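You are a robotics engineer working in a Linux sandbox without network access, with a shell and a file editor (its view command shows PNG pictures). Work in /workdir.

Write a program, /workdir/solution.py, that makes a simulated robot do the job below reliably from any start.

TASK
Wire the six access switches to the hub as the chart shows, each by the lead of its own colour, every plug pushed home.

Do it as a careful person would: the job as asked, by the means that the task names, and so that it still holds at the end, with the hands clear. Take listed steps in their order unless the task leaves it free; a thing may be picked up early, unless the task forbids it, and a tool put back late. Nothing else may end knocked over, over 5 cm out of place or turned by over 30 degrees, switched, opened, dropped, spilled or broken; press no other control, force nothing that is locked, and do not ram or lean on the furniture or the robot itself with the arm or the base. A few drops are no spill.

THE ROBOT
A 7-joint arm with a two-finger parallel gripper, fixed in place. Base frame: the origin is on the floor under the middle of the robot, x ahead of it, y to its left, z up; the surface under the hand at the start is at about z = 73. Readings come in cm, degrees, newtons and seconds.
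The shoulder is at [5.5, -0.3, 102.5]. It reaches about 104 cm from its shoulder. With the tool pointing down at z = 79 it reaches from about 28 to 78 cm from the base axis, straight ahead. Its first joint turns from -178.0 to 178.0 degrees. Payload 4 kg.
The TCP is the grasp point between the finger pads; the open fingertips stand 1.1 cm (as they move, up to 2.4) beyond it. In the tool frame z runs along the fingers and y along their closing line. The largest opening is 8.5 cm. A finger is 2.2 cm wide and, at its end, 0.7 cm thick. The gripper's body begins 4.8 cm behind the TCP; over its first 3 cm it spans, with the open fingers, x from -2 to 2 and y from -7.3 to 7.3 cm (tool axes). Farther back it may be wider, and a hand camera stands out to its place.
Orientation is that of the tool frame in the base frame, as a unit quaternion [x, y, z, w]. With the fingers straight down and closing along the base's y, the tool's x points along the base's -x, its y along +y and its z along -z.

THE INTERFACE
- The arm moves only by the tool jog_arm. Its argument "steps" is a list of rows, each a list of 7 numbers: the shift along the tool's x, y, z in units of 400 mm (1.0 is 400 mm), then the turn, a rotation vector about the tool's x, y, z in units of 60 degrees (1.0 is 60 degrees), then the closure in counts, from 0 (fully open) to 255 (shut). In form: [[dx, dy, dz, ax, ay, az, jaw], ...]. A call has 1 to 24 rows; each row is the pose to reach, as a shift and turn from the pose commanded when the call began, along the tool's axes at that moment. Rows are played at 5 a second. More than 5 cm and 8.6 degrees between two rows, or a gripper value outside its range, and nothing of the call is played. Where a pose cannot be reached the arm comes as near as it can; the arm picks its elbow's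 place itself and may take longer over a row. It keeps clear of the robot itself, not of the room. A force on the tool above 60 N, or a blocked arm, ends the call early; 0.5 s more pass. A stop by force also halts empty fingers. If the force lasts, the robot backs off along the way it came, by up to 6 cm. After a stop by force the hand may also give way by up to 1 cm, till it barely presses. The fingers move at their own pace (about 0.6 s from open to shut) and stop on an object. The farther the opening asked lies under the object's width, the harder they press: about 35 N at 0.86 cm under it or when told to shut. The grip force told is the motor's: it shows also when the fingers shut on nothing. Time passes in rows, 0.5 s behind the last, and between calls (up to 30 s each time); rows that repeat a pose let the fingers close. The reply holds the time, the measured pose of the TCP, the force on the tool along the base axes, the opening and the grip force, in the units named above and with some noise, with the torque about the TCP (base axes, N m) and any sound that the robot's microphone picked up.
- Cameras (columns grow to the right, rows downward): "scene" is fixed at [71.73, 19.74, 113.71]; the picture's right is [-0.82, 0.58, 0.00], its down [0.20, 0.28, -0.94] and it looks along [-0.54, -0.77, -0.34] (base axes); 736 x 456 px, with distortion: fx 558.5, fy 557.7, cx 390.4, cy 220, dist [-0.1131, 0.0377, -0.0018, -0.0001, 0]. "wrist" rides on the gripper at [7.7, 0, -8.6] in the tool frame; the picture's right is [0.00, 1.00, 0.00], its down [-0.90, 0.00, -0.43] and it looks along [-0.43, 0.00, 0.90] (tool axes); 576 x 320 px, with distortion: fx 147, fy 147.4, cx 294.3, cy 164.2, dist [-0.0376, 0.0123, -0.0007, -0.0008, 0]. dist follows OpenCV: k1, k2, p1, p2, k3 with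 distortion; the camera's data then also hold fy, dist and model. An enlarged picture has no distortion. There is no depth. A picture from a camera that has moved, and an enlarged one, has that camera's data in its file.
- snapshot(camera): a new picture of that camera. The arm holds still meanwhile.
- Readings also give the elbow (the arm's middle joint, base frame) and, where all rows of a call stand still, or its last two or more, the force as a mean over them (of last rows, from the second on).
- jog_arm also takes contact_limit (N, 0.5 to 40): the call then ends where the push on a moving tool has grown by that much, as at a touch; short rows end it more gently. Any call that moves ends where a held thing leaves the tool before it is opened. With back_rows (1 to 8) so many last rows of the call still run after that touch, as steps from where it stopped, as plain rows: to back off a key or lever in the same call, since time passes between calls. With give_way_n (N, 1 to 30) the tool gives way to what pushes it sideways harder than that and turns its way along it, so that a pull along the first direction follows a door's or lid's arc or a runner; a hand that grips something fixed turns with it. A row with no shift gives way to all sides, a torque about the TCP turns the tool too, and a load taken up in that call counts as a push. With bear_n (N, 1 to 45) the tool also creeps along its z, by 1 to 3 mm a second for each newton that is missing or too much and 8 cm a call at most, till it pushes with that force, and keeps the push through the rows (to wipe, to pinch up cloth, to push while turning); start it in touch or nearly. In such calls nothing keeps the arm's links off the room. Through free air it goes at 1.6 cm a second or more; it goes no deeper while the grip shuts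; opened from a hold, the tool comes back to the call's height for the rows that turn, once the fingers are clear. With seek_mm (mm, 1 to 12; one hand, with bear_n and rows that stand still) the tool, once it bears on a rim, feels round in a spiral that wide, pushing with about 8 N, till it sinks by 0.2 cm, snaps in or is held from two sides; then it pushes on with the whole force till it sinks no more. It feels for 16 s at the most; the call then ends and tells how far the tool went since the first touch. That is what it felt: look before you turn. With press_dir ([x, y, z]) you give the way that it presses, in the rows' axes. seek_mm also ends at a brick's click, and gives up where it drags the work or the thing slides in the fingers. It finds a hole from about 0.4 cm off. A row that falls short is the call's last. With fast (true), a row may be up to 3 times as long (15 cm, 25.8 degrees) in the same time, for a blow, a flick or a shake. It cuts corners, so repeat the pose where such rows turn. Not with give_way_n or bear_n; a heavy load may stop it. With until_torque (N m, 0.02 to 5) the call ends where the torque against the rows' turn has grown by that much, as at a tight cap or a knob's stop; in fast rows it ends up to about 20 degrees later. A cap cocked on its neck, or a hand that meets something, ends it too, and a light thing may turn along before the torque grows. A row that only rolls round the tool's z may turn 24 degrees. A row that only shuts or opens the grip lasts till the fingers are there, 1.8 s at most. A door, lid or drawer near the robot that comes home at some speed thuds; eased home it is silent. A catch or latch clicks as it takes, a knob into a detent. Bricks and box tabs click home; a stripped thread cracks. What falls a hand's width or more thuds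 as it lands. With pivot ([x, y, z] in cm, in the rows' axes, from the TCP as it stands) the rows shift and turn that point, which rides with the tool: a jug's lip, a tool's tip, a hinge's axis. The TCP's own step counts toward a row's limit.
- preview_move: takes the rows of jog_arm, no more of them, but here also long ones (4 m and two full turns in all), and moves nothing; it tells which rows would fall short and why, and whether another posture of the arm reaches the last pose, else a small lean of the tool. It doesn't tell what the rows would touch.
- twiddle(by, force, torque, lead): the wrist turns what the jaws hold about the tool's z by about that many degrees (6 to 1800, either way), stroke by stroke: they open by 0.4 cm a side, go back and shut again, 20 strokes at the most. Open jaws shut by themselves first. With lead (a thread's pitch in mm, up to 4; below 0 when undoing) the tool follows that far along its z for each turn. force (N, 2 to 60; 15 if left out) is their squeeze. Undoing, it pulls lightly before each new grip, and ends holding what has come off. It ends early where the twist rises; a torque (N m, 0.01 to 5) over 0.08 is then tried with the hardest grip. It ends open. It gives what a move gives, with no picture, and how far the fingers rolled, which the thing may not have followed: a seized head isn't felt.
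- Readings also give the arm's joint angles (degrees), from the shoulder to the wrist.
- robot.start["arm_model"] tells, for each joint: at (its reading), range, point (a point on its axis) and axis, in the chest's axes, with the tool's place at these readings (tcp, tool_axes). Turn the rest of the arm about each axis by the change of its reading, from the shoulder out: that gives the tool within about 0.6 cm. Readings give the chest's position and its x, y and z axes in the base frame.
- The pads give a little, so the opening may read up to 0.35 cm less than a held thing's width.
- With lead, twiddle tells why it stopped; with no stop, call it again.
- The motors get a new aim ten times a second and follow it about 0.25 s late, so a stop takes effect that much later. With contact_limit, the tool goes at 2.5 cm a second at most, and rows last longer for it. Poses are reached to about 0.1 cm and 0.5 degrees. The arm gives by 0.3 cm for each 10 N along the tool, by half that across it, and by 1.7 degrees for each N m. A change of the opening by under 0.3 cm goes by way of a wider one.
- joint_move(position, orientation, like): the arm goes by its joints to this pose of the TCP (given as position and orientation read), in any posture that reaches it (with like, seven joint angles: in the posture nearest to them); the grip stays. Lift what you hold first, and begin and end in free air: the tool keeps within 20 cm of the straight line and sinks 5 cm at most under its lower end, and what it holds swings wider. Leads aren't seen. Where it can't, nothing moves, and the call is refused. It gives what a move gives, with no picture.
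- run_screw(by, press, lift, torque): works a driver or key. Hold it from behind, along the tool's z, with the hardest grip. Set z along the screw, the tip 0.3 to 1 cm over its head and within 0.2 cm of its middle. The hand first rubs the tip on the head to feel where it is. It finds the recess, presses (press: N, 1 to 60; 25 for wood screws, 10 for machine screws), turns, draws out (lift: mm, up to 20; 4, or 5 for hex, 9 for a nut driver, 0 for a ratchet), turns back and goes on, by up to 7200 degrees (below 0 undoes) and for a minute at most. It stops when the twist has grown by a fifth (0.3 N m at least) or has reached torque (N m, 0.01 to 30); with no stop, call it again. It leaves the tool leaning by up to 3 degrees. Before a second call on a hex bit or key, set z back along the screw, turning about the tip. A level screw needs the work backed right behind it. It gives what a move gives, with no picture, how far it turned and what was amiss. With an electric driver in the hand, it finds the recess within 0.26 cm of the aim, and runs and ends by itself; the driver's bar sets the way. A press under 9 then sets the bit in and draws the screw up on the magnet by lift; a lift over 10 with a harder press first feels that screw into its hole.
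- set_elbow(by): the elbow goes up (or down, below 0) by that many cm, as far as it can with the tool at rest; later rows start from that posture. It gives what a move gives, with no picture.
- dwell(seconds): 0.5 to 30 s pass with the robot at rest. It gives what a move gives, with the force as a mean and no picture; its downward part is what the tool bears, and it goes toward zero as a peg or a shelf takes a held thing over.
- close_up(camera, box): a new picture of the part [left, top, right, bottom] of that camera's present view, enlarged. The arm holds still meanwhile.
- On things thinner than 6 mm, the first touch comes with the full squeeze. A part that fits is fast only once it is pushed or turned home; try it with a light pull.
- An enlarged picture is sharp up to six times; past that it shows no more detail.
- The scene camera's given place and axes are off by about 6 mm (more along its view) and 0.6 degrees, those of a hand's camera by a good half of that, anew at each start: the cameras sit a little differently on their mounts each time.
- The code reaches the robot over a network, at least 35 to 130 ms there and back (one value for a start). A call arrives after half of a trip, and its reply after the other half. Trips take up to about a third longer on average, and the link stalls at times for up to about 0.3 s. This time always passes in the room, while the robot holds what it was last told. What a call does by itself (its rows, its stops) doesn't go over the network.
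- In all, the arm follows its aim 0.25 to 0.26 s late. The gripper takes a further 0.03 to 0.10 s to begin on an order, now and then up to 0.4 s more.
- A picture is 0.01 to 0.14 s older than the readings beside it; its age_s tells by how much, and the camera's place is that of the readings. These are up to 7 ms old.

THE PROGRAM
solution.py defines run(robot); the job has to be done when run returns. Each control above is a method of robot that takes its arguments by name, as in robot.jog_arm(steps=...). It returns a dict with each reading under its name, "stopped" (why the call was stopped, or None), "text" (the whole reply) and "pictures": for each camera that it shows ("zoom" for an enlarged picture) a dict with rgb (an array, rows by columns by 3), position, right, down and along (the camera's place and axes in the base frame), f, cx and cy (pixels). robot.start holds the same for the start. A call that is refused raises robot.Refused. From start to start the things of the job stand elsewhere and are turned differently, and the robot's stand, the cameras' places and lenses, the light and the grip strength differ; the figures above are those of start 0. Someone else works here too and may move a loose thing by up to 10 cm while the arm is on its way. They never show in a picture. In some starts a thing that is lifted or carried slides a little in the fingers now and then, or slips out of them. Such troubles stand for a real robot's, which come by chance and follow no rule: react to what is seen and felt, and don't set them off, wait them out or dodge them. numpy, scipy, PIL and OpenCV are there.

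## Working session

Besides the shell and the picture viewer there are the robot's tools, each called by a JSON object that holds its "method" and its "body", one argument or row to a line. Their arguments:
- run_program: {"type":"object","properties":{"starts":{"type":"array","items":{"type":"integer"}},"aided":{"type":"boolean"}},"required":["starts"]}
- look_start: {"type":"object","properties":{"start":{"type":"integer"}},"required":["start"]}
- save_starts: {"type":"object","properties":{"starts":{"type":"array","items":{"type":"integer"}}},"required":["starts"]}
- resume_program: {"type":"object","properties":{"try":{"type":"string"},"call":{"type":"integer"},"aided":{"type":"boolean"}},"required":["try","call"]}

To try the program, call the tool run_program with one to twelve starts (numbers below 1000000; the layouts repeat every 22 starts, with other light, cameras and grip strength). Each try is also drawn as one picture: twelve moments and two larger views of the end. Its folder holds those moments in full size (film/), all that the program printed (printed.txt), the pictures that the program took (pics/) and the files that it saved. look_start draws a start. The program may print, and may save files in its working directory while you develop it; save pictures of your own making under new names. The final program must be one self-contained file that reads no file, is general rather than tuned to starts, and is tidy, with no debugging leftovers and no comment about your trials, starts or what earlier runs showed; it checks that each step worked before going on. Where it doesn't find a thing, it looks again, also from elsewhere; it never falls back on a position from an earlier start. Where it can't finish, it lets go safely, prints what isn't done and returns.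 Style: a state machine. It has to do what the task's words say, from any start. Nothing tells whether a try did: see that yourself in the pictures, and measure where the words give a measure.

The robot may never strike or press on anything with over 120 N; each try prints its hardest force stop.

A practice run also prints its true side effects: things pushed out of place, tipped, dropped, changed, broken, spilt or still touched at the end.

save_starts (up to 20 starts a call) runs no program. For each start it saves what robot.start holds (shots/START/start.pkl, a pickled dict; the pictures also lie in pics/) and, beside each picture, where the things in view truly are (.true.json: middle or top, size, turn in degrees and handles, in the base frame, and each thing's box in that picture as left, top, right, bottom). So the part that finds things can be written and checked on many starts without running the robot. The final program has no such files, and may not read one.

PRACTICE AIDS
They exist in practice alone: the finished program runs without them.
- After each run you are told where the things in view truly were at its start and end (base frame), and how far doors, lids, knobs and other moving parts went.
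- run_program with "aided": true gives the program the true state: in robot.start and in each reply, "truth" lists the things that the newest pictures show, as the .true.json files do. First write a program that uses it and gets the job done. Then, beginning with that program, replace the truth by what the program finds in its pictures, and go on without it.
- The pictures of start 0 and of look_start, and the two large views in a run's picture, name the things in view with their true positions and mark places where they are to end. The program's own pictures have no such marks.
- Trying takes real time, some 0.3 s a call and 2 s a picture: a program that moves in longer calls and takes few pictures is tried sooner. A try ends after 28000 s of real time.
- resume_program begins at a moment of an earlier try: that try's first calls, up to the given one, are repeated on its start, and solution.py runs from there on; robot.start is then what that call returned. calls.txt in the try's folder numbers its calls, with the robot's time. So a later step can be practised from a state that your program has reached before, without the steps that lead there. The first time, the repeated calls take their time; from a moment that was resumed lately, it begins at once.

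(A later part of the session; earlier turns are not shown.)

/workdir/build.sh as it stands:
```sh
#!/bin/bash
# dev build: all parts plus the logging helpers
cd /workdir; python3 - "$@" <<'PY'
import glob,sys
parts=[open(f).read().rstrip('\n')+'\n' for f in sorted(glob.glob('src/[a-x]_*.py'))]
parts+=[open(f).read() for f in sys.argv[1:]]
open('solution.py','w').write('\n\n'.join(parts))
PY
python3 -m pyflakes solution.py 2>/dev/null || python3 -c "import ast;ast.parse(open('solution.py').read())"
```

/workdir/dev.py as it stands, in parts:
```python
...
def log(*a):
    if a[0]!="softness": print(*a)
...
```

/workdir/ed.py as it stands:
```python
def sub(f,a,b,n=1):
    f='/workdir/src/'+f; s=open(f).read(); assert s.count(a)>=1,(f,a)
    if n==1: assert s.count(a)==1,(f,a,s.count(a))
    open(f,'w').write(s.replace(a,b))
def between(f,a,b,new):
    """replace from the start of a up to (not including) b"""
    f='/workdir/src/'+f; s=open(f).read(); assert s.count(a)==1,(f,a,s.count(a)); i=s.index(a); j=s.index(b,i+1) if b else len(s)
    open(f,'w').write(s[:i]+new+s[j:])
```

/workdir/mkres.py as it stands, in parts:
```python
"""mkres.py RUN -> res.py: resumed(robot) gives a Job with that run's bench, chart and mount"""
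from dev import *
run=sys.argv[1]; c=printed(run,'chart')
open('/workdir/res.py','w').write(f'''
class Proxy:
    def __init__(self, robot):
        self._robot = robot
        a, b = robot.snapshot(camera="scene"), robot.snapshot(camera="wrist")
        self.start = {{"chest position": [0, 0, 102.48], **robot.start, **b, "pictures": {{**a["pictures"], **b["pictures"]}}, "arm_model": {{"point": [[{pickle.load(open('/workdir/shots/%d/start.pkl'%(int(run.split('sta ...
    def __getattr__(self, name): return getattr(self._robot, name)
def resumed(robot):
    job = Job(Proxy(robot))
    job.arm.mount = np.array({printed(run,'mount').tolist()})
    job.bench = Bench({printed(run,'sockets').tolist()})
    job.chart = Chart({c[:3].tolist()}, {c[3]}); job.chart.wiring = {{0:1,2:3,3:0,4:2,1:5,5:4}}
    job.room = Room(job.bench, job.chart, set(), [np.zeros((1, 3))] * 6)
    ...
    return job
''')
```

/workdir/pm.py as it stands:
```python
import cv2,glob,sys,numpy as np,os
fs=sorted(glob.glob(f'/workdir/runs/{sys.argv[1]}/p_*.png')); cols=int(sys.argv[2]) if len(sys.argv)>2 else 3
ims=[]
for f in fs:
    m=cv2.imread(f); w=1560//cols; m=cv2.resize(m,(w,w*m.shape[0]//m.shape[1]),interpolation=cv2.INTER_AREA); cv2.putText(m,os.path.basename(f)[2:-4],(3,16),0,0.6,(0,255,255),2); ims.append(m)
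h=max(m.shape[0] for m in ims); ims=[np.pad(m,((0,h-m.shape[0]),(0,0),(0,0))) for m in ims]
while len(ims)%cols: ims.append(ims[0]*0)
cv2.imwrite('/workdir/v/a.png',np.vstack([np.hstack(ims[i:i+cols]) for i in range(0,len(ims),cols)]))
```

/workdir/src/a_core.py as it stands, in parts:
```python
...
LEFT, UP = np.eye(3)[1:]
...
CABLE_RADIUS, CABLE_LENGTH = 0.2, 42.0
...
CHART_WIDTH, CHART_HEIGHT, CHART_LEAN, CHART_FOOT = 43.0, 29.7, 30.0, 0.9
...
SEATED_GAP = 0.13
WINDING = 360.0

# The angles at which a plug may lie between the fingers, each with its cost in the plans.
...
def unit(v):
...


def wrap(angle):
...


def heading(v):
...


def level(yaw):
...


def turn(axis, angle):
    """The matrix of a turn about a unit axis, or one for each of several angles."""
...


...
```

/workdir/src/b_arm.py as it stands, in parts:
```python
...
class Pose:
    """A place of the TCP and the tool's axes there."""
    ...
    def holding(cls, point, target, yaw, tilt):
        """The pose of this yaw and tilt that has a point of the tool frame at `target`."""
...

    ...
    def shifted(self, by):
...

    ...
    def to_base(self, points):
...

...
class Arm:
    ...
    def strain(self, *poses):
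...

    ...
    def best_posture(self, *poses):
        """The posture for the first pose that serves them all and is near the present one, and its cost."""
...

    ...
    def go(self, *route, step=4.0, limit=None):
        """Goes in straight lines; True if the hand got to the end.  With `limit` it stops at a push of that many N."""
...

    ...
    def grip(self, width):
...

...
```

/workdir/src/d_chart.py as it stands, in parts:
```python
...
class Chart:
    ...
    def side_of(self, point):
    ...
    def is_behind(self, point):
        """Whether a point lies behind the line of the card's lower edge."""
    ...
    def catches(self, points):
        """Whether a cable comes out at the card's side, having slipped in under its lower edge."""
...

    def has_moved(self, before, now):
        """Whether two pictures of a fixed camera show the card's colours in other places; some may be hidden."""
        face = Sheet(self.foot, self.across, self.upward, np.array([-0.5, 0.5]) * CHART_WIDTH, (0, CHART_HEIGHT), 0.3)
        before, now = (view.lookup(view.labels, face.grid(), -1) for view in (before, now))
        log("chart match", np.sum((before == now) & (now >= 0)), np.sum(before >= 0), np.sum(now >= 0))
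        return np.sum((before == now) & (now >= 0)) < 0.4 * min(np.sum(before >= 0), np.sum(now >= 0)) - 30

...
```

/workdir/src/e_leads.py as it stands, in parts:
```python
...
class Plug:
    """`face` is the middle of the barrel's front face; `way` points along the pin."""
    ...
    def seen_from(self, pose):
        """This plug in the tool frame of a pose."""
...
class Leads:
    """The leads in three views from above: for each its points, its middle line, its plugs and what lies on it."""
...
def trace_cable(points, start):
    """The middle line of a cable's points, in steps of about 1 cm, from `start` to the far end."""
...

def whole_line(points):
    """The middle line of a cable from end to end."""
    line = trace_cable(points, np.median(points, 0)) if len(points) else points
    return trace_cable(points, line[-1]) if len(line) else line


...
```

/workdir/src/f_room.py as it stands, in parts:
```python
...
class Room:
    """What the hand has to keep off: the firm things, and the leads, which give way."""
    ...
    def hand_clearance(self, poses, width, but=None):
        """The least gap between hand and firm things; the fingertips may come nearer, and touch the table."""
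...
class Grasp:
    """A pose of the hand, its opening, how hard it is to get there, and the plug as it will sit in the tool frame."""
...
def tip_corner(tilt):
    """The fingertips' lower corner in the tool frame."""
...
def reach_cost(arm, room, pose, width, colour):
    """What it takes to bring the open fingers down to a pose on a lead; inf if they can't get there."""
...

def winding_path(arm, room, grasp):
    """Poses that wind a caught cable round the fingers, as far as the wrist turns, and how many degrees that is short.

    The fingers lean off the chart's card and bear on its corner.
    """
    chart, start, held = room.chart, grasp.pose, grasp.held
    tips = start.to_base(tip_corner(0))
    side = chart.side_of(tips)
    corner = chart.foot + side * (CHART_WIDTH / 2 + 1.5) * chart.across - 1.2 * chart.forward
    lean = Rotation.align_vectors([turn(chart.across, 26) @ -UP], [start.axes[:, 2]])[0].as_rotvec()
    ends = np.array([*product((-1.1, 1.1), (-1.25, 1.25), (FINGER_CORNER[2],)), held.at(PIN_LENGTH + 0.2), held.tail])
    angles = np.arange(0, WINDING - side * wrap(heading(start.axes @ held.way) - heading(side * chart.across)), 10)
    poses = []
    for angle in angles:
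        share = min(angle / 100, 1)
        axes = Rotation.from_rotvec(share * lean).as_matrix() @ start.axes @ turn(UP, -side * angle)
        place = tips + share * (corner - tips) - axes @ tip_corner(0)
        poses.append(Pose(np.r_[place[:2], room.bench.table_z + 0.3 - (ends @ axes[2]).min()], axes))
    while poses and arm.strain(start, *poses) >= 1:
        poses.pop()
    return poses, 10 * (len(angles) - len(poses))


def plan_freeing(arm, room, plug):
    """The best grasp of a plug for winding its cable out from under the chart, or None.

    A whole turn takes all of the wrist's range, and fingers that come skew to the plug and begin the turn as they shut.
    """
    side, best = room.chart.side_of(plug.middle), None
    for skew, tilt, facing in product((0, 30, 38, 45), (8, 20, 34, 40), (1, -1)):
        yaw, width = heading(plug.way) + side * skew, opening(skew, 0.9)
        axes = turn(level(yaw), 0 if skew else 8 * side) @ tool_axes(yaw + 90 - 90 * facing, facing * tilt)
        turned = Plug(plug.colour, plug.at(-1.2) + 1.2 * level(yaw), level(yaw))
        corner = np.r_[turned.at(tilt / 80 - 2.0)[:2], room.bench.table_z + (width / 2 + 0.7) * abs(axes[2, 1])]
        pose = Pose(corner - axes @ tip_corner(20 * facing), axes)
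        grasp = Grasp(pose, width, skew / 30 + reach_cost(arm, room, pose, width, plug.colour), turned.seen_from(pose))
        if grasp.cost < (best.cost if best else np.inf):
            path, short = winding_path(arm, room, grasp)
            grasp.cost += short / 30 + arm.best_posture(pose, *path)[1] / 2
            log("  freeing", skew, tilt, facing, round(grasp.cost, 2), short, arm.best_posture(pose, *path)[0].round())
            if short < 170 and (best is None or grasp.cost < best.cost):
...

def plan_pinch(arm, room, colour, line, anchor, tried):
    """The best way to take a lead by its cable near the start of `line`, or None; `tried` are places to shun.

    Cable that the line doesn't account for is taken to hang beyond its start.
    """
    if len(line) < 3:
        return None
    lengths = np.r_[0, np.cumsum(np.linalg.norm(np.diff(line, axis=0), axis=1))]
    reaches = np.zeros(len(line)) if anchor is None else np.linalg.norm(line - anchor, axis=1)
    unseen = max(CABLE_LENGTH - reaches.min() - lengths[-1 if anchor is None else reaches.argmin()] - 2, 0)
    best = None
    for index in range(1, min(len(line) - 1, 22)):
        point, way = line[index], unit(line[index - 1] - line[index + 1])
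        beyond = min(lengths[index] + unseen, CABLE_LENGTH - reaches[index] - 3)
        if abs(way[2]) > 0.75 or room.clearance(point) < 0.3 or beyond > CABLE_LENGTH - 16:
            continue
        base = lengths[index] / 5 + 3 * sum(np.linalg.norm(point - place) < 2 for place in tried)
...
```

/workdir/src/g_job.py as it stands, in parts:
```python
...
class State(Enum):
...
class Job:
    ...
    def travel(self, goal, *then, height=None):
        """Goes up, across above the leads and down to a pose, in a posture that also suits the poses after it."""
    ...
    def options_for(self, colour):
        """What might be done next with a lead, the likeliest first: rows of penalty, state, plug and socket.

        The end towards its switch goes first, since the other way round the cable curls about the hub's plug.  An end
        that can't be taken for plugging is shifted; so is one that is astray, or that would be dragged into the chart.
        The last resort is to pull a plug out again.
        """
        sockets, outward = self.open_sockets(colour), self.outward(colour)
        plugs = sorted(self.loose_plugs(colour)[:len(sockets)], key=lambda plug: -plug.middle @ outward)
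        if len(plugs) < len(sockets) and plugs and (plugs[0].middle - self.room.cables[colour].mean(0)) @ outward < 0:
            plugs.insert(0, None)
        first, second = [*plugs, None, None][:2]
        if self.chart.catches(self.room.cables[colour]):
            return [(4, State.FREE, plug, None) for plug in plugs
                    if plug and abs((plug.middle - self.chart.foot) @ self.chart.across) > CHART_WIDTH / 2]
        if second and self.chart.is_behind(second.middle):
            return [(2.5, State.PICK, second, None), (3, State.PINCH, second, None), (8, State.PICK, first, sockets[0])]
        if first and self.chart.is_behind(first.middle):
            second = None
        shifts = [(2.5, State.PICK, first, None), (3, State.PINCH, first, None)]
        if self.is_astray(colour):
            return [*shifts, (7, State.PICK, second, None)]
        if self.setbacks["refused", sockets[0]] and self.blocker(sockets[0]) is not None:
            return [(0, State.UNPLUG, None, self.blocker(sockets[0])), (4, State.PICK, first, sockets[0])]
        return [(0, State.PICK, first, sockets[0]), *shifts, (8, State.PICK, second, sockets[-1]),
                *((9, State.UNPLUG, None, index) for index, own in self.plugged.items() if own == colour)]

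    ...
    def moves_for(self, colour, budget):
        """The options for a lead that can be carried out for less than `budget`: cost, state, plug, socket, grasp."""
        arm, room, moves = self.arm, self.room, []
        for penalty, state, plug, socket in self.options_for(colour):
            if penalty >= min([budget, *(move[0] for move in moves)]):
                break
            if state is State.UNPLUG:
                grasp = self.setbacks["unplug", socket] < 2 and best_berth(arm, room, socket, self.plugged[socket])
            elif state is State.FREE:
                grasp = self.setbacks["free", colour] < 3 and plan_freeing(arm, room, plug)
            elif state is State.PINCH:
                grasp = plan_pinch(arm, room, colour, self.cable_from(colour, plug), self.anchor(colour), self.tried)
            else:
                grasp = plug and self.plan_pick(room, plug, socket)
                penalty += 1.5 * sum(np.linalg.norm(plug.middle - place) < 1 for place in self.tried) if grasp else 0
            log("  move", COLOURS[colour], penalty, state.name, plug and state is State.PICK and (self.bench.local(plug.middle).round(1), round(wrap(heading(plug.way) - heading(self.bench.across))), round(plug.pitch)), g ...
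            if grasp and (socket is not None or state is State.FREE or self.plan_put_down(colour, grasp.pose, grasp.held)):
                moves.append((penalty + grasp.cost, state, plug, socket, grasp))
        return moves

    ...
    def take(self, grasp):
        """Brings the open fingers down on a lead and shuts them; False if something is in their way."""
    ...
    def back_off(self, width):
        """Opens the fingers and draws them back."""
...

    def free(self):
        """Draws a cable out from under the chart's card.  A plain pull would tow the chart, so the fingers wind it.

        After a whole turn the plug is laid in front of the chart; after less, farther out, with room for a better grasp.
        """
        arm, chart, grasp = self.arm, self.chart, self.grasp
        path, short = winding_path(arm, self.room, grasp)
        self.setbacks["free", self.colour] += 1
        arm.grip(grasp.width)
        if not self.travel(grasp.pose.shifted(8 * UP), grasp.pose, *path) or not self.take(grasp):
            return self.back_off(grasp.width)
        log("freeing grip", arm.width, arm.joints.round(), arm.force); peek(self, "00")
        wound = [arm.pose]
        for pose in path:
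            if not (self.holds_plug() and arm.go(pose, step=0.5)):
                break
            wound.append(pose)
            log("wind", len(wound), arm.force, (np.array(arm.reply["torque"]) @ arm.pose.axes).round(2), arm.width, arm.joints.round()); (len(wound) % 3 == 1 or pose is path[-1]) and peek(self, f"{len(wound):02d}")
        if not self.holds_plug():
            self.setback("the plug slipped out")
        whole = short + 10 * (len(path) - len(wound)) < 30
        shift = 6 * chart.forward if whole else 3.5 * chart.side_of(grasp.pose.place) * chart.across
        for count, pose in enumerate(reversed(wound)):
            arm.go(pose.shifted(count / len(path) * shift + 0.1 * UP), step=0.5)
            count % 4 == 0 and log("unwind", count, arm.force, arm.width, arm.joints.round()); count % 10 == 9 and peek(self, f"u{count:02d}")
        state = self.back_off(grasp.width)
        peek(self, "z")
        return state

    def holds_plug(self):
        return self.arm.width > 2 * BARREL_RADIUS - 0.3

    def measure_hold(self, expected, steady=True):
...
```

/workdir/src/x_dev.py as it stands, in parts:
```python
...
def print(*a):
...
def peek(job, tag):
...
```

View /workdir/v/a.png

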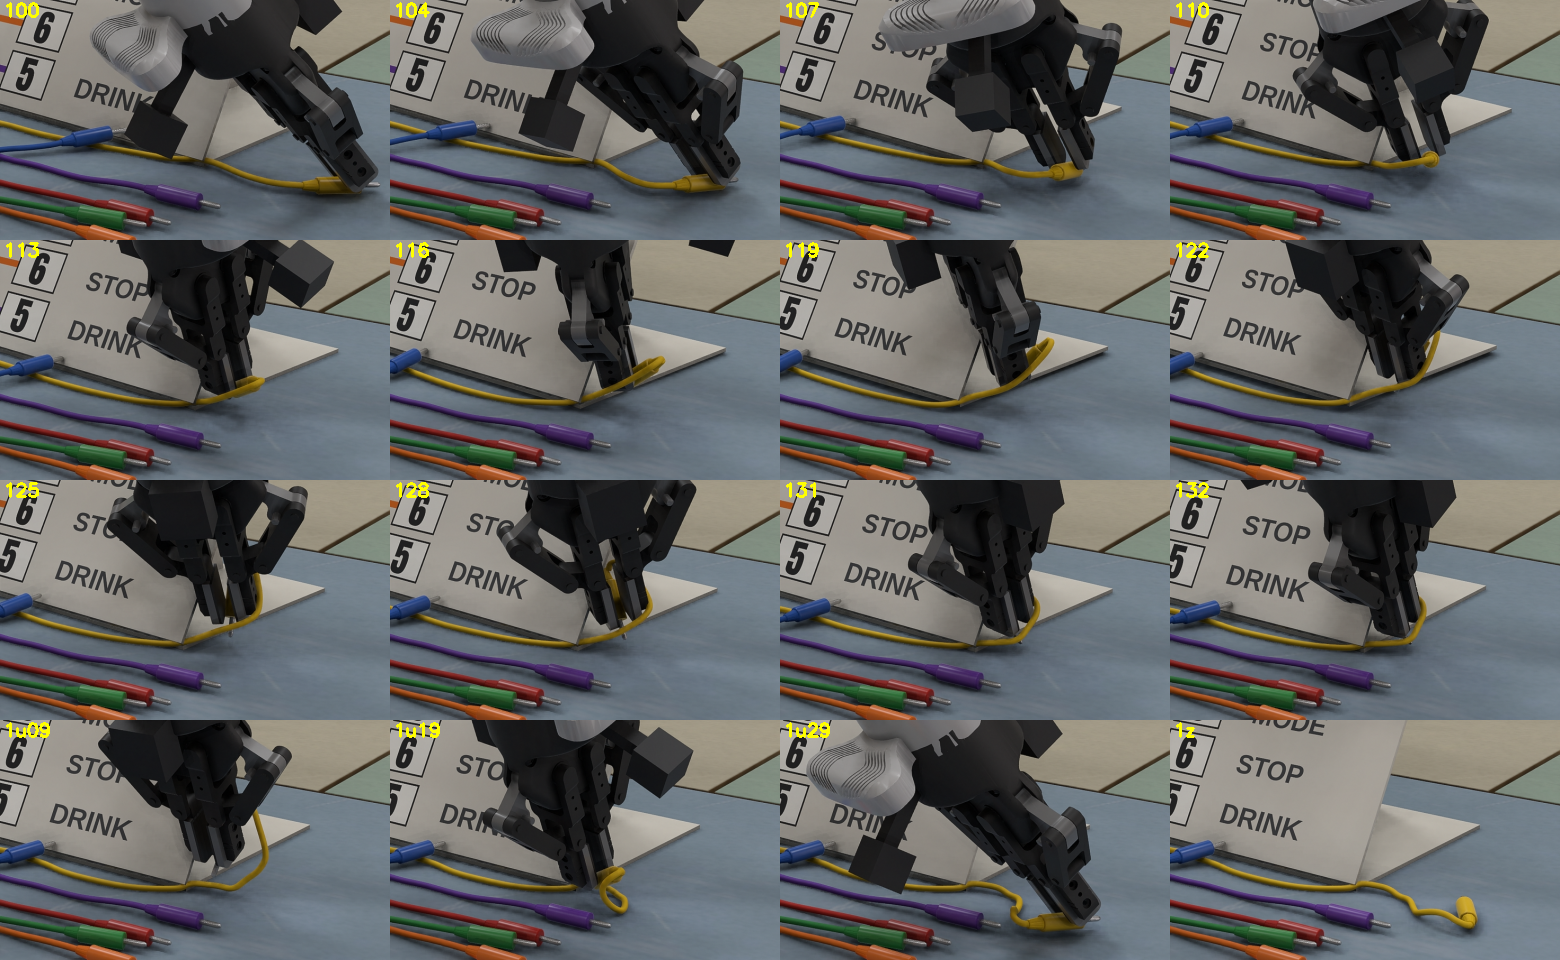

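```bash
cd /workdir && mkdir -p old/v7 && cp src/*.py old/v7/ && cat ed.py && grep -n "wind" runs/031_start24/log.txt | head -45 && cat > e.py <<'EOF'
from ed import *
between('f_room.py','def winding_path(','def plan_pinch(','''def winding_path(arm, room, grasp):
    """Poses that fold a caught cable back towards the chart's corner and wind it round the fingers there.

    The fingers lean off the card and bear on its side.  They turn as far as the wrist does; how many degrees of that
    are at the corner is returned too.
    """
    chart, start = room.chart, grasp.pose
    crossing = chart.crossing(room.cables[grasp.held.colour])
    side = chart.side_of(crossing)
    ends = [(point - crossing) @ (side * chart.across + 1j * chart.forward) * np.exp(-0.5j * np.pi)
            for point in (start.to_base(tip_corner(0)), chart.corner(side, 1.5, -1.2))]
    lean = Rotation.align_vectors([turn(chart.across, 26) @ -UP], [start.axes[:, 2]])[0].as_rotvec()
    orbit = max(135 - side * wrap(heading(start.axes @ grasp.held.way) - heading(-chart.forward)), 50)
    poses = []
    for angle in np.arange(0, 360, 10):
        share = min(angle / orbit, 1)
        offset = 1j * ends[0] ** (1 - share) * ends[1] ** share
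        axes = Rotation.from_rotvec(share * lean).as_matrix() @ start.axes @ turn(UP, -side * angle)
        tips = crossing + offset.real * side * chart.across + offset.imag * chart.forward
        tips[2] = room.bench.table_z + 0.05 + np.abs(axes[2, :2]) @ [1.1, 0.9] + 1.2 * np.sin(np.pi * share)
        poses.append(Pose(tips - axes @ tip_corner(0), axes))
    while poses and arm.strain(start, *poses) >= 1:
        poses.pop()
    return poses, 10 * len(poses) - 10 - orbit


def plan_freeing(arm, room, colour):
    """The best way to pinch a caught cable in front of the chart for winding it out, or None."""
    chart, points, best = room.chart, room.cables[colour], None
    crossing = chart.crossing(points)
    line = trace_cable(points[~chart.is_behind(points)], crossing)
    slacks = lengths_along(np.vstack([crossing, line]))[1:] \\
        - np.linalg.norm(chart.corner(chart.side_of(crossing), 2.5, 0) - crossing)
    for index in np.flatnonzero((slacks[1:-1] > -0.5) & (slacks[1:-1] < 7)) + 1:
        point, way = line[index], unit(line[index - 1] - line[index + 1])
        corner = np.r_[point[:2], max(point[2] - 1.2, room.bench.table_z)]
        for skew, tilt, width, flip in product((0, 25, -25, 45, -45), (0, 12, -12, 24, -24), (2.2, 1.3), (0, 180)):
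            cost = abs(slacks[index]) / 2.5 + abs(skew) / 45 + abs(tilt) / 20 + 0.5 * (2.2 - width)
            if best and cost > best.cost - 0.1:
                continue
            pose = Pose.holding(tip_corner(5 * tilt), corner, heading(way) + skew + flip, tilt)
            held = Plug(colour, corner, level(heading(way) + skew)).seen_from(pose)
            grasp = Grasp(pose, width + abs(skew) / 30, cost, held)
            grasp.cost += reach_cost(arm, room, pose, grasp.width, colour)
            if grasp.cost < (best.cost if best else np.inf):
                path, winding = winding_path(arm, room, grasp)
                grasp.cost += max(200 - winding, 0) / 70
                log("  freeing", round(slacks[index], 1), skew, tilt, width, flip, round(grasp.cost, 2), round(winding), arm.best_posture(pose, *path)[0].round())
                if winding > -60 and (best is None or grasp.cost < best.cost):
                    best = grasp
    return best


''')
sub('f_room.py','''    lengths = np.r_[0, np.cumsum(np.linalg.norm(np.diff(line, axis=0), axis=1))]
''','''    lengths = lengths_along(line)
''')
sub('e_leads.py','''def whole_line(points):''','''def lengths_along(line):
    return np.r_[0, np.cumsum(np.linalg.norm(np.diff(line, axis=0), axis=1))]


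def whole_line(points):''')
sub('a_core.py','WINDING = 360.0\n','')
sub('d_chart.py','''    def has_moved(self''','''    def corner(self, side, out, ahead):
        """A point by the card's lower corner on this side."""
        return self.foot + side * (CHART_WIDTH / 2 + out) * self.across + ahead * self.forward

    def crossing(self, points):
        """The place on the card's lower edge where a caught cable goes in."""
        side = self.side_of(points[self.is_behind(points)].mean(0))
        across, ahead = np.array([side * self.across, self.forward]) @ (points - self.foot).T
        near = (ahead > 0) & (across < CHART_WIDTH / 2)
        return self.point(side * across[near][np.argmin(ahead[near] - 0.1 * across[near])], 0)

    def has_moved(self''')
between('g_job.py','    def free(self):','    def holds_plug(self):','''    def free(self):
        """Peels a cable out from under the chart's card.  A plain pull would tow the chart, so the fingers wind it."""
        arm, chart, grasp = self.arm, self.chart, self.grasp
        path, winding = winding_path(arm, self.room, grasp)
        side = chart.side_of(path[-1].place)
        self.setbacks["free", self.colour] += 1
        arm.grip(grasp.width)
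        if not self.travel(grasp.pose.shifted(8 * UP), grasp.pose, *path) or not self.take(grasp):
            return self.back_off(grasp.width)
        log("freeing grip", arm.width, arm.joints.round(), arm.force, winding); peek(self, "00")
        wound = [arm.pose]
        for pose in path:
            if arm.width < 0.6 * CABLE_RADIUS or not arm.go(pose, step=1):
                break
            wound.append(pose)
            log("wind", len(wound), arm.force, (np.array(arm.reply["torque"]) @ arm.pose.axes).round(2), arm.width, arm.joints.round()); (len(wound) % 3 == 1 or pose is path[-1]) and peek(self, f"{len(wound):02d}")
        winding -= 10 * (len(path) + 1 - len(wound))
        length = 2.4 + winding / 40
        goal = chart.corner(side, 0.5 * length, max(0.85 * length, 3))
        last, count = wound[-1], int((winding + 100) / 10)
        shift = (goal - last.to_base(tip_corner(0))) * [1, 1, 0]
        for k in range(1, count + 1):
            axes = last.axes @ turn(UP, side * 10 * k)
            tips = last.to_base(tip_corner(0)) + k / count * shift
            tips[2] = self.bench.table_z + 0.15 + np.abs(axes[2, :2]) @ [1.1, 0.9]
            arm.go(Pose(tips - axes @ tip_corner(0), axes), step=1)
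            k % 4 == 0 and log("unwind", k, arm.force, arm.width, arm.joints.round()); k % 10 == 9 and peek(self, f"u{k:02d}")
        state = self.back_off(grasp.width)
        peek(self, "z")
        return state

''')
sub('g_job.py','''            return [(4, State.FREE, plug, None) for plug in plugs
                    if plug and abs((plug.middle - self.chart.foot) @ self.chart.across) > CHART_WIDTH / 2]
''','''            return [(4, State.FREE, None, None)]
''')
sub('g_job.py','self.setbacks["free", colour] < 3 and plan_freeing(arm, room, plug)','self.setbacks["free", colour] < 6 and plan_freeing(arm, room, colour)')
EOF
python3 e.py && cat > t38.py <<'EOF'
from dev import *
import sys
for spec in sys.argv[1:]:
    run,n=spec.split(':'); arm,b,ch,vs,home=state(run,int(n))
    L=Leads(vs,b,ch); room=Room(b,ch,set(home),L.points)
    loc=lambda p:np.r_[(p-ch.foot)@np.array([ch.across,ch.forward]).T,p[2]-b.table_z].round(1)
    t=time.time(); print(spec,sorted(home),ch.catches(L.points[2]),loc(ch.crossing(L.points[2]))); g=plan_freeing(arm,room,2); print(time.time()-t)
    if g:
        path,w=winding_path(arm,room,g); print(loc(g.pose.to_base(tip_corner(0))),g.width,g.cost,w)
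        for p in path[::3]: print('   ',loc(p.to_base(tip_corner(0))),round(p.tilt),round((heading(p.axes@g.held.way)-heading(ch.across))%360),round(room.hand_clearance([p],0.4),2))
EOF
python3 t38.py 023_start24:1 023_start24:8 024_start18:1 031_start24:2
```

```text
def sub(f,a,b,n=1):
    f='/workdir/src/'+f; s=open(f).read(); assert s.count(a)>=1,(f,a)
    if n==1: assert s.count(a)==1,(f,a,s.count(a))
    open(f,'w').write(s.replace(a,b))
def between(f,a,b,new):
    """replace from the start of a up to (not including) b"""
    f='/workdir/src/'+f; s=open(f).read(); assert s.count(a)==1,(f,a,s.count(a)); i=s.index(a); j=s.index(b,i+1) if b else len(s)
    open(f,'w').write(s[:i]+new+s[j:])
35:wind 2 [ 2.3 -1.2  2.8] [-0.   -0.06  0.05] 1.12 [ -75.   71.   28.   57.  -61.   22. -138.]
36:wind 3 [ 0.4 -0.2  4.1] [ 0.03 -0.07  0.05] 1.12 [ -75.   70.   27.   56.  -57.   26. -131.]
37:wind 4 [-1.4 -0.3  3. ] [ 0.08 -0.01 -0.01] 1.12 [ -76.   70.   26.   56.  -54.   28. -124.]
38:wind 5 [-0.1 -0.1 -0.4] [-0.01 -0.01  0.01] 1.12 [ -77.   69.   24.   55.  -52.   30. -115.]
39:wind 6 [-0.4 -0.2  0.4] [-0.01  0.01  0.02] 1.12 [ -78.   69.   22.   54.  -49.   32. -106.]
40:wind 7 [ 1.1 -0.4 -0.9] [-0.04 -0.03  0.02] 1.12 [-79.  69.  21.  52. -46.  36. -99.]
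41:wind 8 [ 0.8 -0.3 -1.3] [ 0.04 -0.01  0.02] 1.12 [-80.  69.  19.  52. -43.  37. -89.]
42:wind 9 [ 0.5 -0.3 -0.5] [-0.    0.02  0.06] 1.12 [-81.  69.  17.  50. -41.  40. -81.]
43:wind 10 [1.8 0.3 0.1] [0.06 0.   0.03] 1.12 [-82.  69.  16.  47. -38.  44. -74.]
44:wind 11 [ 0.4  0.5 -0.4] [-0.   -0.   -0.01] 1.12 [-83.  69.  13.  47. -36.  45. -64.]
45:wind 12 [ 0.1 -0.1 -0.4] [-0.01  0.02  0.01] 1.12 [-84.  70.  12.  44. -34.  49. -55.]
46:wind 13 [0.1 0.8 0.1] [ 0.   -0.02  0.02] 1.12 [-84.  70.  10.  44. -32.  48. -46.]
47:wind 14 [ 0.5  0.7 -1.2] [ 0.06 -0.01 -0.01] 1.12 [-85.  70.   8.  44. -30.  49. -37.]
48:wind 15 [-1.  -1.  -0.3] [ 0.09 -0.04  0.04] 1.12 [-85.  69.   6.  45. -28.  47. -28.]
49:wind 16 [ 0.7 -0.6 -0.6] [ 0.06 -0.01  0.08] 1.12 [-86.  69.   5.  44. -26.  48. -19.]
50:wind 17 [ 0.5  0.  -1.3] [ 0.04 -0.12  0.18] 1.12 [-86.  69.   3.  43. -24.  48. -10.]
51:wind 18 [-0.6 -0.2  0.7] [ 0.11 -0.08  0.14] 1.12 [-87.  69.   2.  44. -22.  47.  -1.]
52:wind 19 [ 0.8 -0.5 -1.3] [ 0.04 -0.08  0.14] 1.12 [-87.  69.  -0.  44. -20.  47.   8.]
53:wind 20 [-0.5 -0.2 -1.5] [ 0.04 -0.05  0.1 ] 1.12 [-88.  69.  -3.  44. -17.  46.  18.]
54:wind 21 [ 0.4  0.5 -2.4] [ 0.02 -0.04  0.07] 1.12 [-88.  69.  -4.  43. -15.  48.  26.]
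55:wind 22 [ 0.1 -0.7 -1.6] [ 0.02 -0.    0.07] 1.12 [-89.  69.  -6.  44. -13.  47.  36.]
56:wind 23 [ 0.5 -0.8 -0.1] [ 0.15 -0.07  0.14] 1.12 [-90.  69.  -8.  44. -11.  46.  44.]
57:wind 24 [ 0.4  0.4 -0.4] [ 0.04 -0.03  0.08] 1.12 [-90.  70. -10.  44.  -8.  46.  53.]
58:wind 25 [ 0.5 -0.2 -1.5] [0.06 0.   0.01] 1.12 [-91.  70. -11.  44.  -6.  46.  62.]
59:wind 26 [ 1.1  0.3 -1.6] [ 0.01 -0.02  0.01] 1.12 [-92.  70. -14.  43.  -4.  46.  72.]
60:wind 27 [1.  0.2 0. ] [0.07 0.02 0.06] 1.12 [-92.  70. -15.  44.  -1.  46.  80.]
61:wind 28 [-0.2  0.6 -0.1] [0.07 0.06 0.05] 1.12 [-93.  71. -17.  43.   1.  46.  89.]
62:wind 29 [ 1.1 -0.5 -0.7] [0.04 0.08 0.08] 1.12 [-93.  71. -19.  43.   3.  46.  98.]
63:wind 30 [ 1.7  1.1 -0.5] [0.06 0.11 0.12] 1.12 [-94.  71. -21.  43.   6.  46. 108.]
64:wind 31 [ 2.8  0.5 -2.1] [0.09 0.09 0.07] 1.12 [-94.  72. -22.  42.   8.  46. 116.]
65:wind 32 [ 1.3  0.7 -0.9] [0.09 0.19 0.29] 1.12 [-95.  72. -25.  44.  10.  46. 126.]
66:unwind 0 [ 0.1  0.5 -1. ] 1.12 [-95.  71. -24.  44.  10.  45. 125.]
67:unwind 4 [-0.4  0.5 -0.5] 1.12 [-93.  70. -17.  45.   1.  45.  90.]
68:unwind 8 [-0.5  0.1 -0.1] 1.12 [-91.  67. -10.  50.  -9.  43.  55.]
69:unwind 12 [ 0.9 -0.5 -0.2] 1.12 [-89.  66.  -2.  51. -20.  44.  21.]
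70:unwind 16 [ 0.2 -0.7 -0.9] 1.12 [-87.  65.   6.  54. -29.  43. -13.]
71:unwind 20 [ 0.  -0.4  0. ] 1.12 [-84.  65.  12.  56. -39.  44. -47.]
72:unwind 24 [ 0.3 -0.8  0.6] 1.12 [-81.  64.  18.  64. -51.  33. -78.]
73:unwind 28 [-0.4 -1.   0.6] 1.12 [ -79.   64.   22.   69.  -66.   23. -105.]
caught 136
023_start24:1 [] True [19.3 -0.   1. ]
2.073643445968628
caught 183
023_start24:8 [2, 4, 10, 11] True [19.3 -0.   1. ]
  freeing 3.4 0 24 1.3 0 6.33 8 [-86.  78. -62.  53.  88.  77. -96.]
  freeing 3.4 0 -24 1.3 180 6.33 8 [-86.  78. -62.  53. -92. -77. -96.]
  freeing 4.2 0 24 1.3 0 6.57 7 [-85.  78. -62.  54.  88.  78. -98.]
  freeing 4.2 0 -24 1.3 180 6.57 7 [-85.  78. -62.  54. -92. -78. -98.]
  freeing 5.1 0 12 1.3 0 6.83 15 [-85.  78. -62.  42.  73.  80. -85.]
  freeing 5.1 0 -12 1.3 180 6.83 15 [ -85.   78.  -62.   42. -107.  -80.  -85.]
  freeing 5.1 0 24 2.2 0 6.43 15 [ -84.   78.  -62.   54.   87.   79. -100.]
  freeing 5.1 0 24 1.3 0 6.78 15 [ -84.   78.  -62.   54.   87.   79. -100.]
  freeing 5.1 0 -24 2.2 180 6.43 15 [ -84.   78.  -62.   54.  -93.  -79. -100.]
  freeing 5.1 0 -24 1.3 180 6.78 15 [ -84.   78.  -62.   54.  -93.  -79. -100.]
  freeing 5.9 0 12 1.3 0 7.22 11 [-85.  78. -62.  42.  73.  81. -91.]
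  freeing 5.9 0 -12 1.3 180 7.22 11 [ -85.   78.  -62.   42. -107.  -81.  -91.]
  freeing 5.9 0 24 1.3 0 7.38 11 [ -83.   78.  -62.   52.   87.   82. -104.]
  freeing 5.9 0 -24 1.3 180 7.38 11 [ -83.   78.  -62.   52.  -93.  -82. -104.]
  freeing 6.7 25 24 1.3 0 8.05 11 [-89.  76. -63.  65.  90.  73. -93.]
  freeing 6.7 25 -24 1.3 180 8.05 11 [-89.  76. -63.  65. -90. -73. -93.]
4.587857484817505
[12.8  2.2  0.4] 1.3 6.333040611867331 8.445871009758548
    [12.8  2.2  0.5] 24 13 0.44
    [14.8  4.5  1.1] 22 42 1.51
    [17.3  5.5  1.5] 21 71 1.97
    [19.8  5.4  1.7] 20 100 2.21
    [21.8  4.3  1.6] 20 129 2.2
    [23.1  2.6  1.4] 22 157 1.75
    [23.5  0.6  1.1] 23 186 0.65
    [23.  -1.1  0.7] 26 216 -0.06
caught 255
024_start18:1 [] True [14.6 -0.   1. ]
  freeing 1.8 -25 24 1.3 180 7.93 33 [ -60.   75.  -64.   67. -139.  -64. -106.]
  freeing 1.8 -25 -24 1.3 0 7.93 33 [ -60.   75.  -64.   67.   41.   64. -106.]
  freeing 2.8 25 24 1.3 0 8.36 22 [ -47.   71.  -66.   90.   94.   74. -111.]
  freeing 2.8 25 -24 1.3 180 8.36 22 [ -47.   71.  -66.   90.  -86.  -74. -111.]
  freeing 2.8 -25 24 1.3 180 7.56 32 [ -60.   75.  -64.   69. -139.  -63. -109.]
  freeing 2.8 -25 -24 1.3 0 7.56 32 [ -60.   75.  -64.   69.   41.   63. -109.]
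  freeing 4.1 0 0 1.3 0 5.01 29 [ -48.   72.  -65.   71.   64.   74. -105.]
  freeing 4.1 0 0 1.3 180 5.01 29 [ -48.   72.  -65.   71. -116.  -74. -105.]
  freeing 4.1 0 12 1.3 0 5.69 19 [ -45.   72.  -65.   76.   77.   77. -116.]
  freeing 4.1 0 -12 1.3 180 5.69 19 [ -45.   72.  -65.   76. -103.  -77. -116.]
  freeing 5.3 0 0 1.3 0 5.42 30 [ -48.   72.  -65.   72.   64.   73. -106.]
  freeing 5.3 0 0 1.3 180 5.42 30 [ -48.   72.  -65.   72. -116.  -73. -106.]
  freeing 5.3 0 12 1.3 0 6.08 20 [ -44.   72.  -66.   77.   77.   77. -117.]
  freeing 5.3 0 12 1.3 180 6.1 30 [ -50.   74.  -64.   65. -129.  -74.  -94.]
  freeing 5.3 0 -12 1.3 0 6.1 30 [-50.  74. -64.  65.  51.  74. -94.]
  freeing 5.3 0 -12 1.3 180 6.08 20 [ -44.   72.  -66.   77. -103.  -77. -117.]
  freeing 5.3 0 24 1.3 0 6.77 20 [ -39.   73.  -65.   81.   87.   84. -128.]
  freeing 5.3 0 -24 1.3 180 6.77 20 [ -39.   73.  -65.   81.  -93.  -84. -128.]
  freeing 6.4 0 0 1.3 0 5.85 22 [ -47.   72.  -65.   73.   65.   73. -105.]
  freeing 6.4 0 0 1.3 180 5.85 22 [ -47.   72.  -65.   73. -115.  -73. -105.]
  freeing 6.4 0 12 1.3 0 6.31 22 [ -44.   71.  -66.   78.   77.   77. -117.]
  freeing 6.4 0 12 1.3 180 6.41 32 [ -50.   74.  -64.   66. -129.  -74.  -93.]
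  freeing 6.4 0 -12 1.3 0 6.41 32 [-50.  74. -64.  66.  51.  74. -93.]
  freeing 6.4 0 -12 1.3 180 6.31 22 [ -44.   71.  -66.   78. -103.  -77. -117.]
  freeing 6.4 0 24 1.3 0 6.93 22 [ -38.   72.  -65.   83.   88.   83. -128.]
  freeing 6.4 0 -24 1.3 180 6.93 22 [ -38.   72.  -65.   83.  -92.  -83. -128.]
3.0685677528381348
[1.6 3.  0. ] 1.3 5.008637571924593 28.777267684999117
    [1.6 3.  0. ] 0 4 0.44
    [4.5 7.5 0.6] 4 34 1.31
    [ 8.8 10.3  1.1] 7 64 1.76
    [13.4 11.1  1.4] 11 94 2.0
    [17.8  9.9  1.6] 14 125 2.15
    [21.1  7.3  1.5] 18 155 2.04
    [23.   3.8  1.1] 21 184 1.67
    [23.3  0.1  0.8] 25 211 0.29
    [23.  -1.2  0.7] 26 241 -0.06
caught 0
031_start24:2 [] False [21.4  0.   1. ]
  freeing 2.2 0 12 1.3 0 6.08 13 [-92.  80. -62.  37.  69.  74. -46.]
  freeing 2.2 0 -12 1.3 180 6.08 13 [ -92.   80.  -62.   37. -111.  -74.  -46.]
  freeing 2.2 0 24 2.2 0 5.17 13 [-98.  76. -63.  60.  87.  64. -67.]
  freeing 2.2 0 24 1.3 0 5.31 13 [-98.  76. -63.  60.  87.  64. -67.]
  freeing 2.2 0 -24 2.2 180 5.17 13 [-98.  76. -63.  60. -93. -64. -67.]
  freeing 2.2 0 -24 1.3 180 5.31 13 [-98.  76. -63.  60. -93. -64. -67.]
  freeing 2.2 25 24 1.3 0 4.06 158 [ -76.   62.   11.   64.  161.  -31. -166.]
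  freeing 2.2 25 -24 1.3 180 4.11 158 [ -76.   62.   11.   64.  -19.   31. -166.]
  freeing 2.2 -25 24 2.2 0 6.2 8 [-90.  79. -62.  47.  87.  75. -86.]
  freeing 2.2 -25 24 1.3 0 6.27 8 [-90.  79. -62.  47.  87.  75. -86.]
  freeing 2.2 -25 -24 2.2 180 6.2 8 [-90.  79. -62.  47. -93. -75. -86.]
  freeing 2.2 -25 -24 1.3 180 6.27 8 [-90.  79. -62.  47. -93. -75. -86.]
  freeing 2.2 45 24 2.2 0 3.59 178 [ -98.   67.  -33.   61. -149.  -37. -171.]
  freeing 3.4 0 12 2.2 0 5.53 13 [-92.  79. -62.  39.  71.  75. -58.]
  freeing 3.4 0 12 1.3 0 5.96 13 [-92.  79. -62.  39.  71.  75. -58.]
  freeing 3.4 0 -12 2.2 180 5.53 13 [ -92.   79.  -62.   39. -109.  -75.  -58.]
  freeing 3.4 0 -12 1.3 180 5.96 13 [ -92.   79.  -62.   39. -109.  -75.  -58.]
  freeing 3.4 0 24 2.2 0 5.25 13 [-96.  77. -63.  60.  88.  68. -79.]
  freeing 3.4 0 24 1.3 0 5.7 13 [-96.  77. -63.  60.  88.  68. -79.]
  freeing 3.4 0 -24 2.2 180 5.25 13 [-96.  77. -63.  60. -92. -68. -79.]
  freeing 3.4 0 -24 1.3 180 5.7 13 [-96.  77. -63.  60. -92. -68. -79.]
  freeing 3.4 25 12 2.2 0 4.23 148 [ -65.   75.   52.   44.  126.  -65. -169.]
  freeing 3.4 25 -12 2.2 180 4.23 148 [ -65.   75.   52.   44.  -54.   65. -169.]
  freeing 3.4 25 24 2.2 0 3.95 148 [ -63.   65.   34.   67.  136.  -35. -163.]
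  freeing 3.4 25 -24 2.2 180 3.95 148 [ -63.   65.   34.   67.  -44.   35. -163.]
  freeing 4.3 0 12 2.2 0 5.79 15 [-91.  79. -62.  40.  72.  77. -67.]
  freeing 4.3 0 -12 2.2 180 5.79 15 [ -91.   79.  -62.   40. -108.  -77.  -67.]
  freeing 4.3 0 24 2.2 0 5.58 15 [-93.  77. -63.  58.  88.  72. -86.]
  freeing 4.3 0 24 1.3 0 6.03 15 [-93.  77. -63.  58.  88.  72. -86.]
  freeing 4.3 0 -24 2.2 180 5.58 15 [-93.  77. -63.  58. -92. -72. -86.]
  freeing 4.3 0 -24 1.3 180 6.03 15 [-93.  77. -63.  58. -92. -72. -86.]
  freeing 4.3 25 12 2.2 0 6.17 10 [-95.  78. -62.  45.  70.  71. -44.]
  freeing 4.3 25 -12 2.2 180 6.17 10 [ -95.   78.  -62.   45. -110.  -71.  -44.]
  freeing 4.3 25 24 2.2 0 4.17 150 [ -57.   68.   44.   67.  129.  -39. -170.]
  freeing 4.3 25 -24 2.2 180 4.17 150 [ -57.   68.   44.   67.  -51.   39. -170.]
  freeing 5.1 0 12 2.2 0 6.15 16 [-90.  79. -62.  39.  73.  79. -77.]
  freeing 5.1 0 -12 2.2 180 6.15 16 [ -90.   79.  -62.   39. -107.  -79.  -77.]
  freeing 5.1 0 24 2.2 0 6.1 6 [-90.  78. -62.  54.  88.  76. -93.]
  freeing 5.1 0 -24 2.2 180 6.1 6 [-90.  78. -62.  54. -92. -76. -93.]
6.1916823387146
[19.6  2.2  0.4] 3.7 3.5896156543812503 177.9079149190593
    [19.6  2.2  0.5] 24 83 0.81
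    [21.2  2.6  1.4] 24 110 1.59
    [22.7  2.1  1.8] 25 137 1.52
    [23.5  0.9  1.6] 25 163 0.99
    [23.5 -0.4  1.2] 26 190 0.45
    [23.  -1.2  0.7] 26 222 -0.1
    [23.  -1.2  0.6] 26 261 -0.25
    [23.  -1.2  0.6] 26 302 -0.14
    [23.  -1.2  0.7] 26 337 -0.04
    [23.  -1.2  0.5] 26 5 0.0
    [23.  -1.2  0.6] 26 31 -0.25
```

```bash
cd /workdir && grep -n "def free" -A45 src/g_job.py | head -60 && python3 mkres.py 024_start18 && ./build.sh res.py e7.py && tail -12 solution.py
```

```text
455:    def free(self):
456-        """Peels a cable out from under the chart's card.  A plain pull would tow the chart, so the fingers wind it."""
457-        arm, chart, grasp = self.arm, self.chart, self.grasp
458-        path, winding = winding_path(arm, self.room, grasp)
459-        side = chart.side_of(path[-1].place)
460-        self.setbacks["free", self.colour] += 1
461-        arm.grip(grasp.width)
462-        if not self.travel(grasp.pose.shifted(8 * UP), grasp.pose, *path) or not self.take(grasp):
463-            return self.back_off(grasp.width)
464-        log("freeing grip", arm.width, arm.joints.round(), arm.force, winding); peek(self, "00")
465-        wound = [arm.pose]
466-        for pose in path:
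467-            if arm.width < 0.6 * CABLE_RADIUS or not arm.go(pose, step=1):
468-                break
469-            wound.append(pose)
470-            log("wind", len(wound), arm.force, (np.array(arm.reply["torque"]) @ arm.pose.axes).round(2), arm.width, arm.joints.round()); (len(wound) % 3 == 1 or pose is path[-1]) and peek(self, f"{len(wound):02d}")
471-        winding -= 10 * (len(path) + 1 - len(wound))
472-        length = 2.4 + winding / 40
473-        goal = chart.corner(side, 0.5 * length, max(0.85 * length, 3))
474-        last, count = wound[-1], int((winding + 100) / 10)
475-        shift = (goal - last.to_base(tip_corner(0))) * [1, 1, 0]
476-        for k in range(1, count + 1):
477-            axes = last.axes @ turn(UP, side * 10 * k)
478-            tips = last.to_base(tip_corner(0)) + k / count * shift
479-            tips[2] = self.bench.table_z + 0.15 + np.abs(axes[2, :2]) @ [1.1, 0.9]
480-            arm.go(Pose(tips - axes @ tip_corner(0), axes), step=1)
481-            k % 4 == 0 and log("unwind", k, arm.force, arm.width, arm.joints.round()); k % 10 == 9 and peek(self, f"u{k:02d}")
482-        state = self.back_off(grasp.width)
483-        peek(self, "z")
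484-        return state
485-
486-    def holds_plug(self):
487-        return self.arm.width > 2 * BARREL_RADIUS - 0.3
488-
489-    def measure_hold(self, expected, steady=True):
490-        """Measures how the plug sits in the fingers; False if it isn't seen there."""
491-        arm = self.arm
492-        guess = expected.carried_to(arm.pose)
493-        plug = fit_held_plug(arm.close_up([guess.at(2.3), guess.at(-4.3)]), guess, arm.pose.axes[:, 1], steady)
494-        log_hold(arm, guess, plug)  # dev
495-        if plug:
496-            self.held = plug.seen_from(arm.pose)
497-        return plug is not None
498-
499-    # ------------------------------------------------------------ plugging it in
500-
    return job


def run(robot):
    job = resumed(robot)
    job.rank = lambda colour: 0 if colour == 2 else 50
    choose = job.choose
    def limited():
        state = choose()
        return state if state is State.FREE else State.DONE
    job.choose = limited
    job.run(State.SURVEY)
```

{"method": "resume_program", "body": {
  "try": "024_start18",
  "call": 80
}}

```text
start 18: the program ran to its end; ended at 184 s after 107 calls; force stops 0; side effects: none; picture: runs/033_start18/film.png
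truly, at the start (base frame, cm): red lead middle [51.0, -10.1, 73.3]; red plug middle [51.9, 13.2, 73.5], turned 161.0 degrees; red plug middle [50.4, -33.4, 73.5], turned 132.0 degrees; yellow lead middle [62.6, -24.9, 73.4]; yellow plug middle [60.6, -1.7, 73.5], turned 6.0 degrees; yellow plug middle [65.0, -47.8, 73.6], turned 178.0 degrees; green lead middle [43.1, -24.2, 73.3]; green plug middle [41.8, -0.9, 73.5], turned 16.0 degrees; green plug middle [44.4, -47.5, 73.5], turned 165.0 degrees; blue lead middle [57.0, -29.8, 73.3]; blue plug middle [52.4, -7.2, 73.5], turned 135.0 degrees; blue plug middle [59.4, -52.5, 73.5], turned -9.0 degrees; orange lead middle [47.5, -14.5, 73.3]; orange plug middle [47.8, 8.9, 73.5], turned 38.0 degrees; orange plug middle [47.2, -37.8, 73.5], turned 173.0 degrees; purple lead middle [58.5, -21.4, 73.4]
truly, at the end (base frame, cm): red lead middle [50.7, -10.5, 73.3]; red plug middle [51.8, 12.8, 73.6], turned 22.0 degrees; red plug middle [50.9, -33.8, 73.6], turned -173.0 degrees; yellow lead middle [60.9, -40.4, 73.5]; yellow plug middle [52.4, -29.7, 73.6], turned 6.0 degrees; yellow plug middle [73.4, -45.2, 73.6], turned -147.0 degrees; green lead middle [43.1, -24.2, 73.3]; green plug middle [41.8, -0.9, 73.5], turned 16.0 degrees; green plug middle [44.4, -47.5, 73.5], turned 165.0 degrees; blue lead middle [53.0, -31.5, 73.3]; blue plug middle [51.8, -8.6, 73.6], turned 3.0 degrees; blue plug middle [59.8, -53.7, 73.6], turned -175.0 degrees; orange lead middle [47.5, -14.5, 73.3]; orange plug middle [47.8, 8.9, 73.5], turned 38.0 degrees; orange plug middle [47.2, -37.8, 73.5], turned 173.0 degrees; purple lead middle [52.9, -34.5, 73.4]
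```

```bash
cd /workdir && grep -v "  freeing" runs/033_start18/log.txt | cut -c1-170 | tail -n +4; python3 pm.py 033_start18 4
```

```text
chart [64.91433263667774, -21.141954254638485, 73.96045046678803, -94.26422204865467]
STATE SURVEY t=84.2 real=3
chart match 877 884 882
survey 1
STATE CHOOSE t=93.7 real=22
  rank yellow 0 set()
caught 268
  move yellow 4 FREE None (1.3, 5.2, -3.7)
  rank red 50 set()
  rank orange 50 set()
  rank green 50 set()
  rank blue 50 {5}
  rank purple 50 set()
chosen FREE yellow [-0.2 26.7  2.4] to None cost 5.2 tilt 0
STATE FREE t=93.7 real=25
down [-0.09  0.    0.06] w 1.33 1.3 [1.  0.6 1.6] False
freeing grip 0.31 [ -46.   71.  -59.   71.   60.   69. -104.] [ 0.12 -0.08  0.54] 28.7054872549499
wind 2 [ 0.3 -0.8  1. ] [ 0.03 -0.01 -0.02] 0.31 [ -46.   71.  -59.   70.   60.   70. -104.]
wind 3 [ 0.4  0.6 -0.3] [-0.02  0.05 -0.01] 0.31 [-50.  70. -61.  75.  62.  68. -96.]
wind 4 [-0.2  0.8 -0.2] [0.02 0.03 0.02] 0.31 [-53.  70. -62.  80.  64.  66. -87.]
wind 5 [0.6 0.1 0.2] [-0.02 -0.    0.02] 0.31 [-57.  70. -65.  83.  67.  66. -78.]
wind 6 [-0.1  0.3 -0.1] [-0.01 -0.03  0.04] 0.31 [-60.  70. -66.  86.  68.  65. -68.]
wind 7 [-1.4 -0.4 -0.5] [ 0.04 -0.02 -0.02] 0.31 [-64.  70. -68.  88.  70.  65. -58.]
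wind 8 [-0.5  0.3 -0.5] [ 0.02 -0.01  0.  ] 0.31 [-66.  70. -69.  89.  72.  64. -47.]
wind 9 [-0.2  0.5  0.4] [-0.01  0.02 -0.01] 0.31 [-69.  72. -71.  90.  73.  64. -36.]
wind 10 [-0.6 -0.7  0.1] [ 0.04 -0.02  0.06] 0.31 [-72.  72. -72.  90.  74.  64. -24.]
wind 11 [-0.5  0.6  0.3] [-0.02 -0.02  0.02] 0.31 [-74.  74. -74.  89.  76.  64. -12.]
wind 12 [0.5 0.5 0. ] [-0.   -0.    0.01] 0.31 [-75.  75. -74.  87.  76.  64.   1.]
wind 13 [-0.4 -0.5 -0.4] [-0.04 -0.03 -0.01] 0.31 [-76.  76. -76.  86.  77.  65.  12.]
wind 14 [0.9 0.6 0.1] [-0.03 -0.03  0.04] 0.31 [-76.  77. -77.  83.  77.  65.  25.]
wind 15 [-1.2 -0.7 -0.3] [0.05 0.01 0.02] 0.31 [-77.  79. -78.  82.  79.  65.  36.]
wind 16 [-0.6 -0.4  0.4] [ 0.   -0.03  0.03] 0.31 [-77.  80. -79.  80.  79.  65.  48.]
wind 17 [ 1.1 -0.3  0.3] [-0.01 -0.03  0.  ] 0.31 [-76.  80. -79.  78.  80.  64.  60.]
wind 18 [-0.1 -0.8  0.2] [ 0.05 -0.05 -0.01] 0.31 [-76.  82. -81.  75.  80.  65.  72.]
wind 19 [-1.   1.   0.9] [-0.02  0.01 -0.01] 0.31 [-75.  83. -81.  73.  81.  64.  83.]
wind 20 [-1.2 -0.7  0.5] [0.   0.04 0.01] 0.31 [-75.  84. -83.  71.  82.  64.  94.]
wind 21 [-0.5 -0.1  1. ] [ 0.02  0.01 -0.01] 0.31 [-74.  85. -83.  69.  82.  63. 105.]
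wind 22 [ 0.1 -0.4  0.7] [ 0.01  0.01 -0.04] 0.31 [-73.  86. -84.  68.  84.  63. 115.]
wind 23 [-0.4  0.2  0.4] [0.03 0.03 0.  ] 0.31 [-72.  87. -84.  67.  84.  62. 126.]
wind 24 [-0.3 -0.3  1. ] [ 0.03 -0.01  0.01] 0.31 [-71.  87. -84.  66.  84.  60. 136.]
wind 25 [ 0.5 -0.9  0.3] [ 0.    0.01 -0.01] 0.31 [-71.  88. -86.  66.  85.  61. 145.]
wind 26 [-0.3  1.1  0.6] [ 0.01  0.05 -0.05] 0.31 [-71.  88. -85.  66.  85.  61. 155.]
wind 27 [ 0.2 -0.1  1.5] [-0.01 -0.02 -0.01] 0.31 [-71.  88. -86.  66.  87.  61. 164.]
unwind 4 [-1.3 -0.1 -0.4] 0.31 [-73.  87. -84.  69.  85.  60. 123.]
unwind 8 [ 0.6 -0.1  0.5] 0.31 [-75.  86. -83.  71.  84.  58.  84.]
unwind 12 [ 0.7 -0.7  0.4] 0.31 [-77.  84. -81.  74.  83.  57.  43.]
STATE SURVEY t=170.4 real=232
chart match 576 884 944
survey 2
STATE CHOOSE t=184.1 real=254
  rank yellow 0 set()
caught 15
  move yellow 0 PICK (array([ 7.9, 17.4,  0.5]), -175, 0) None
  move yellow 2.5 PICK (array([ 7.9, 17.4,  0.5]), -175, 0) (2.3, 2.52, -2.3)
  move yellow 3 PINCH False (1.3, 4.06, 23.6)
  rank red 50 set()
  rank orange 50 {0, 2, 4, 5}
  rank green 50 set()
  rank blue 50 {0, 2, 5}
  rank purple 50 {4}
chosen PICK yellow [ 7.9 17.4  2.8] to None cost 2.52 tilt 0
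```

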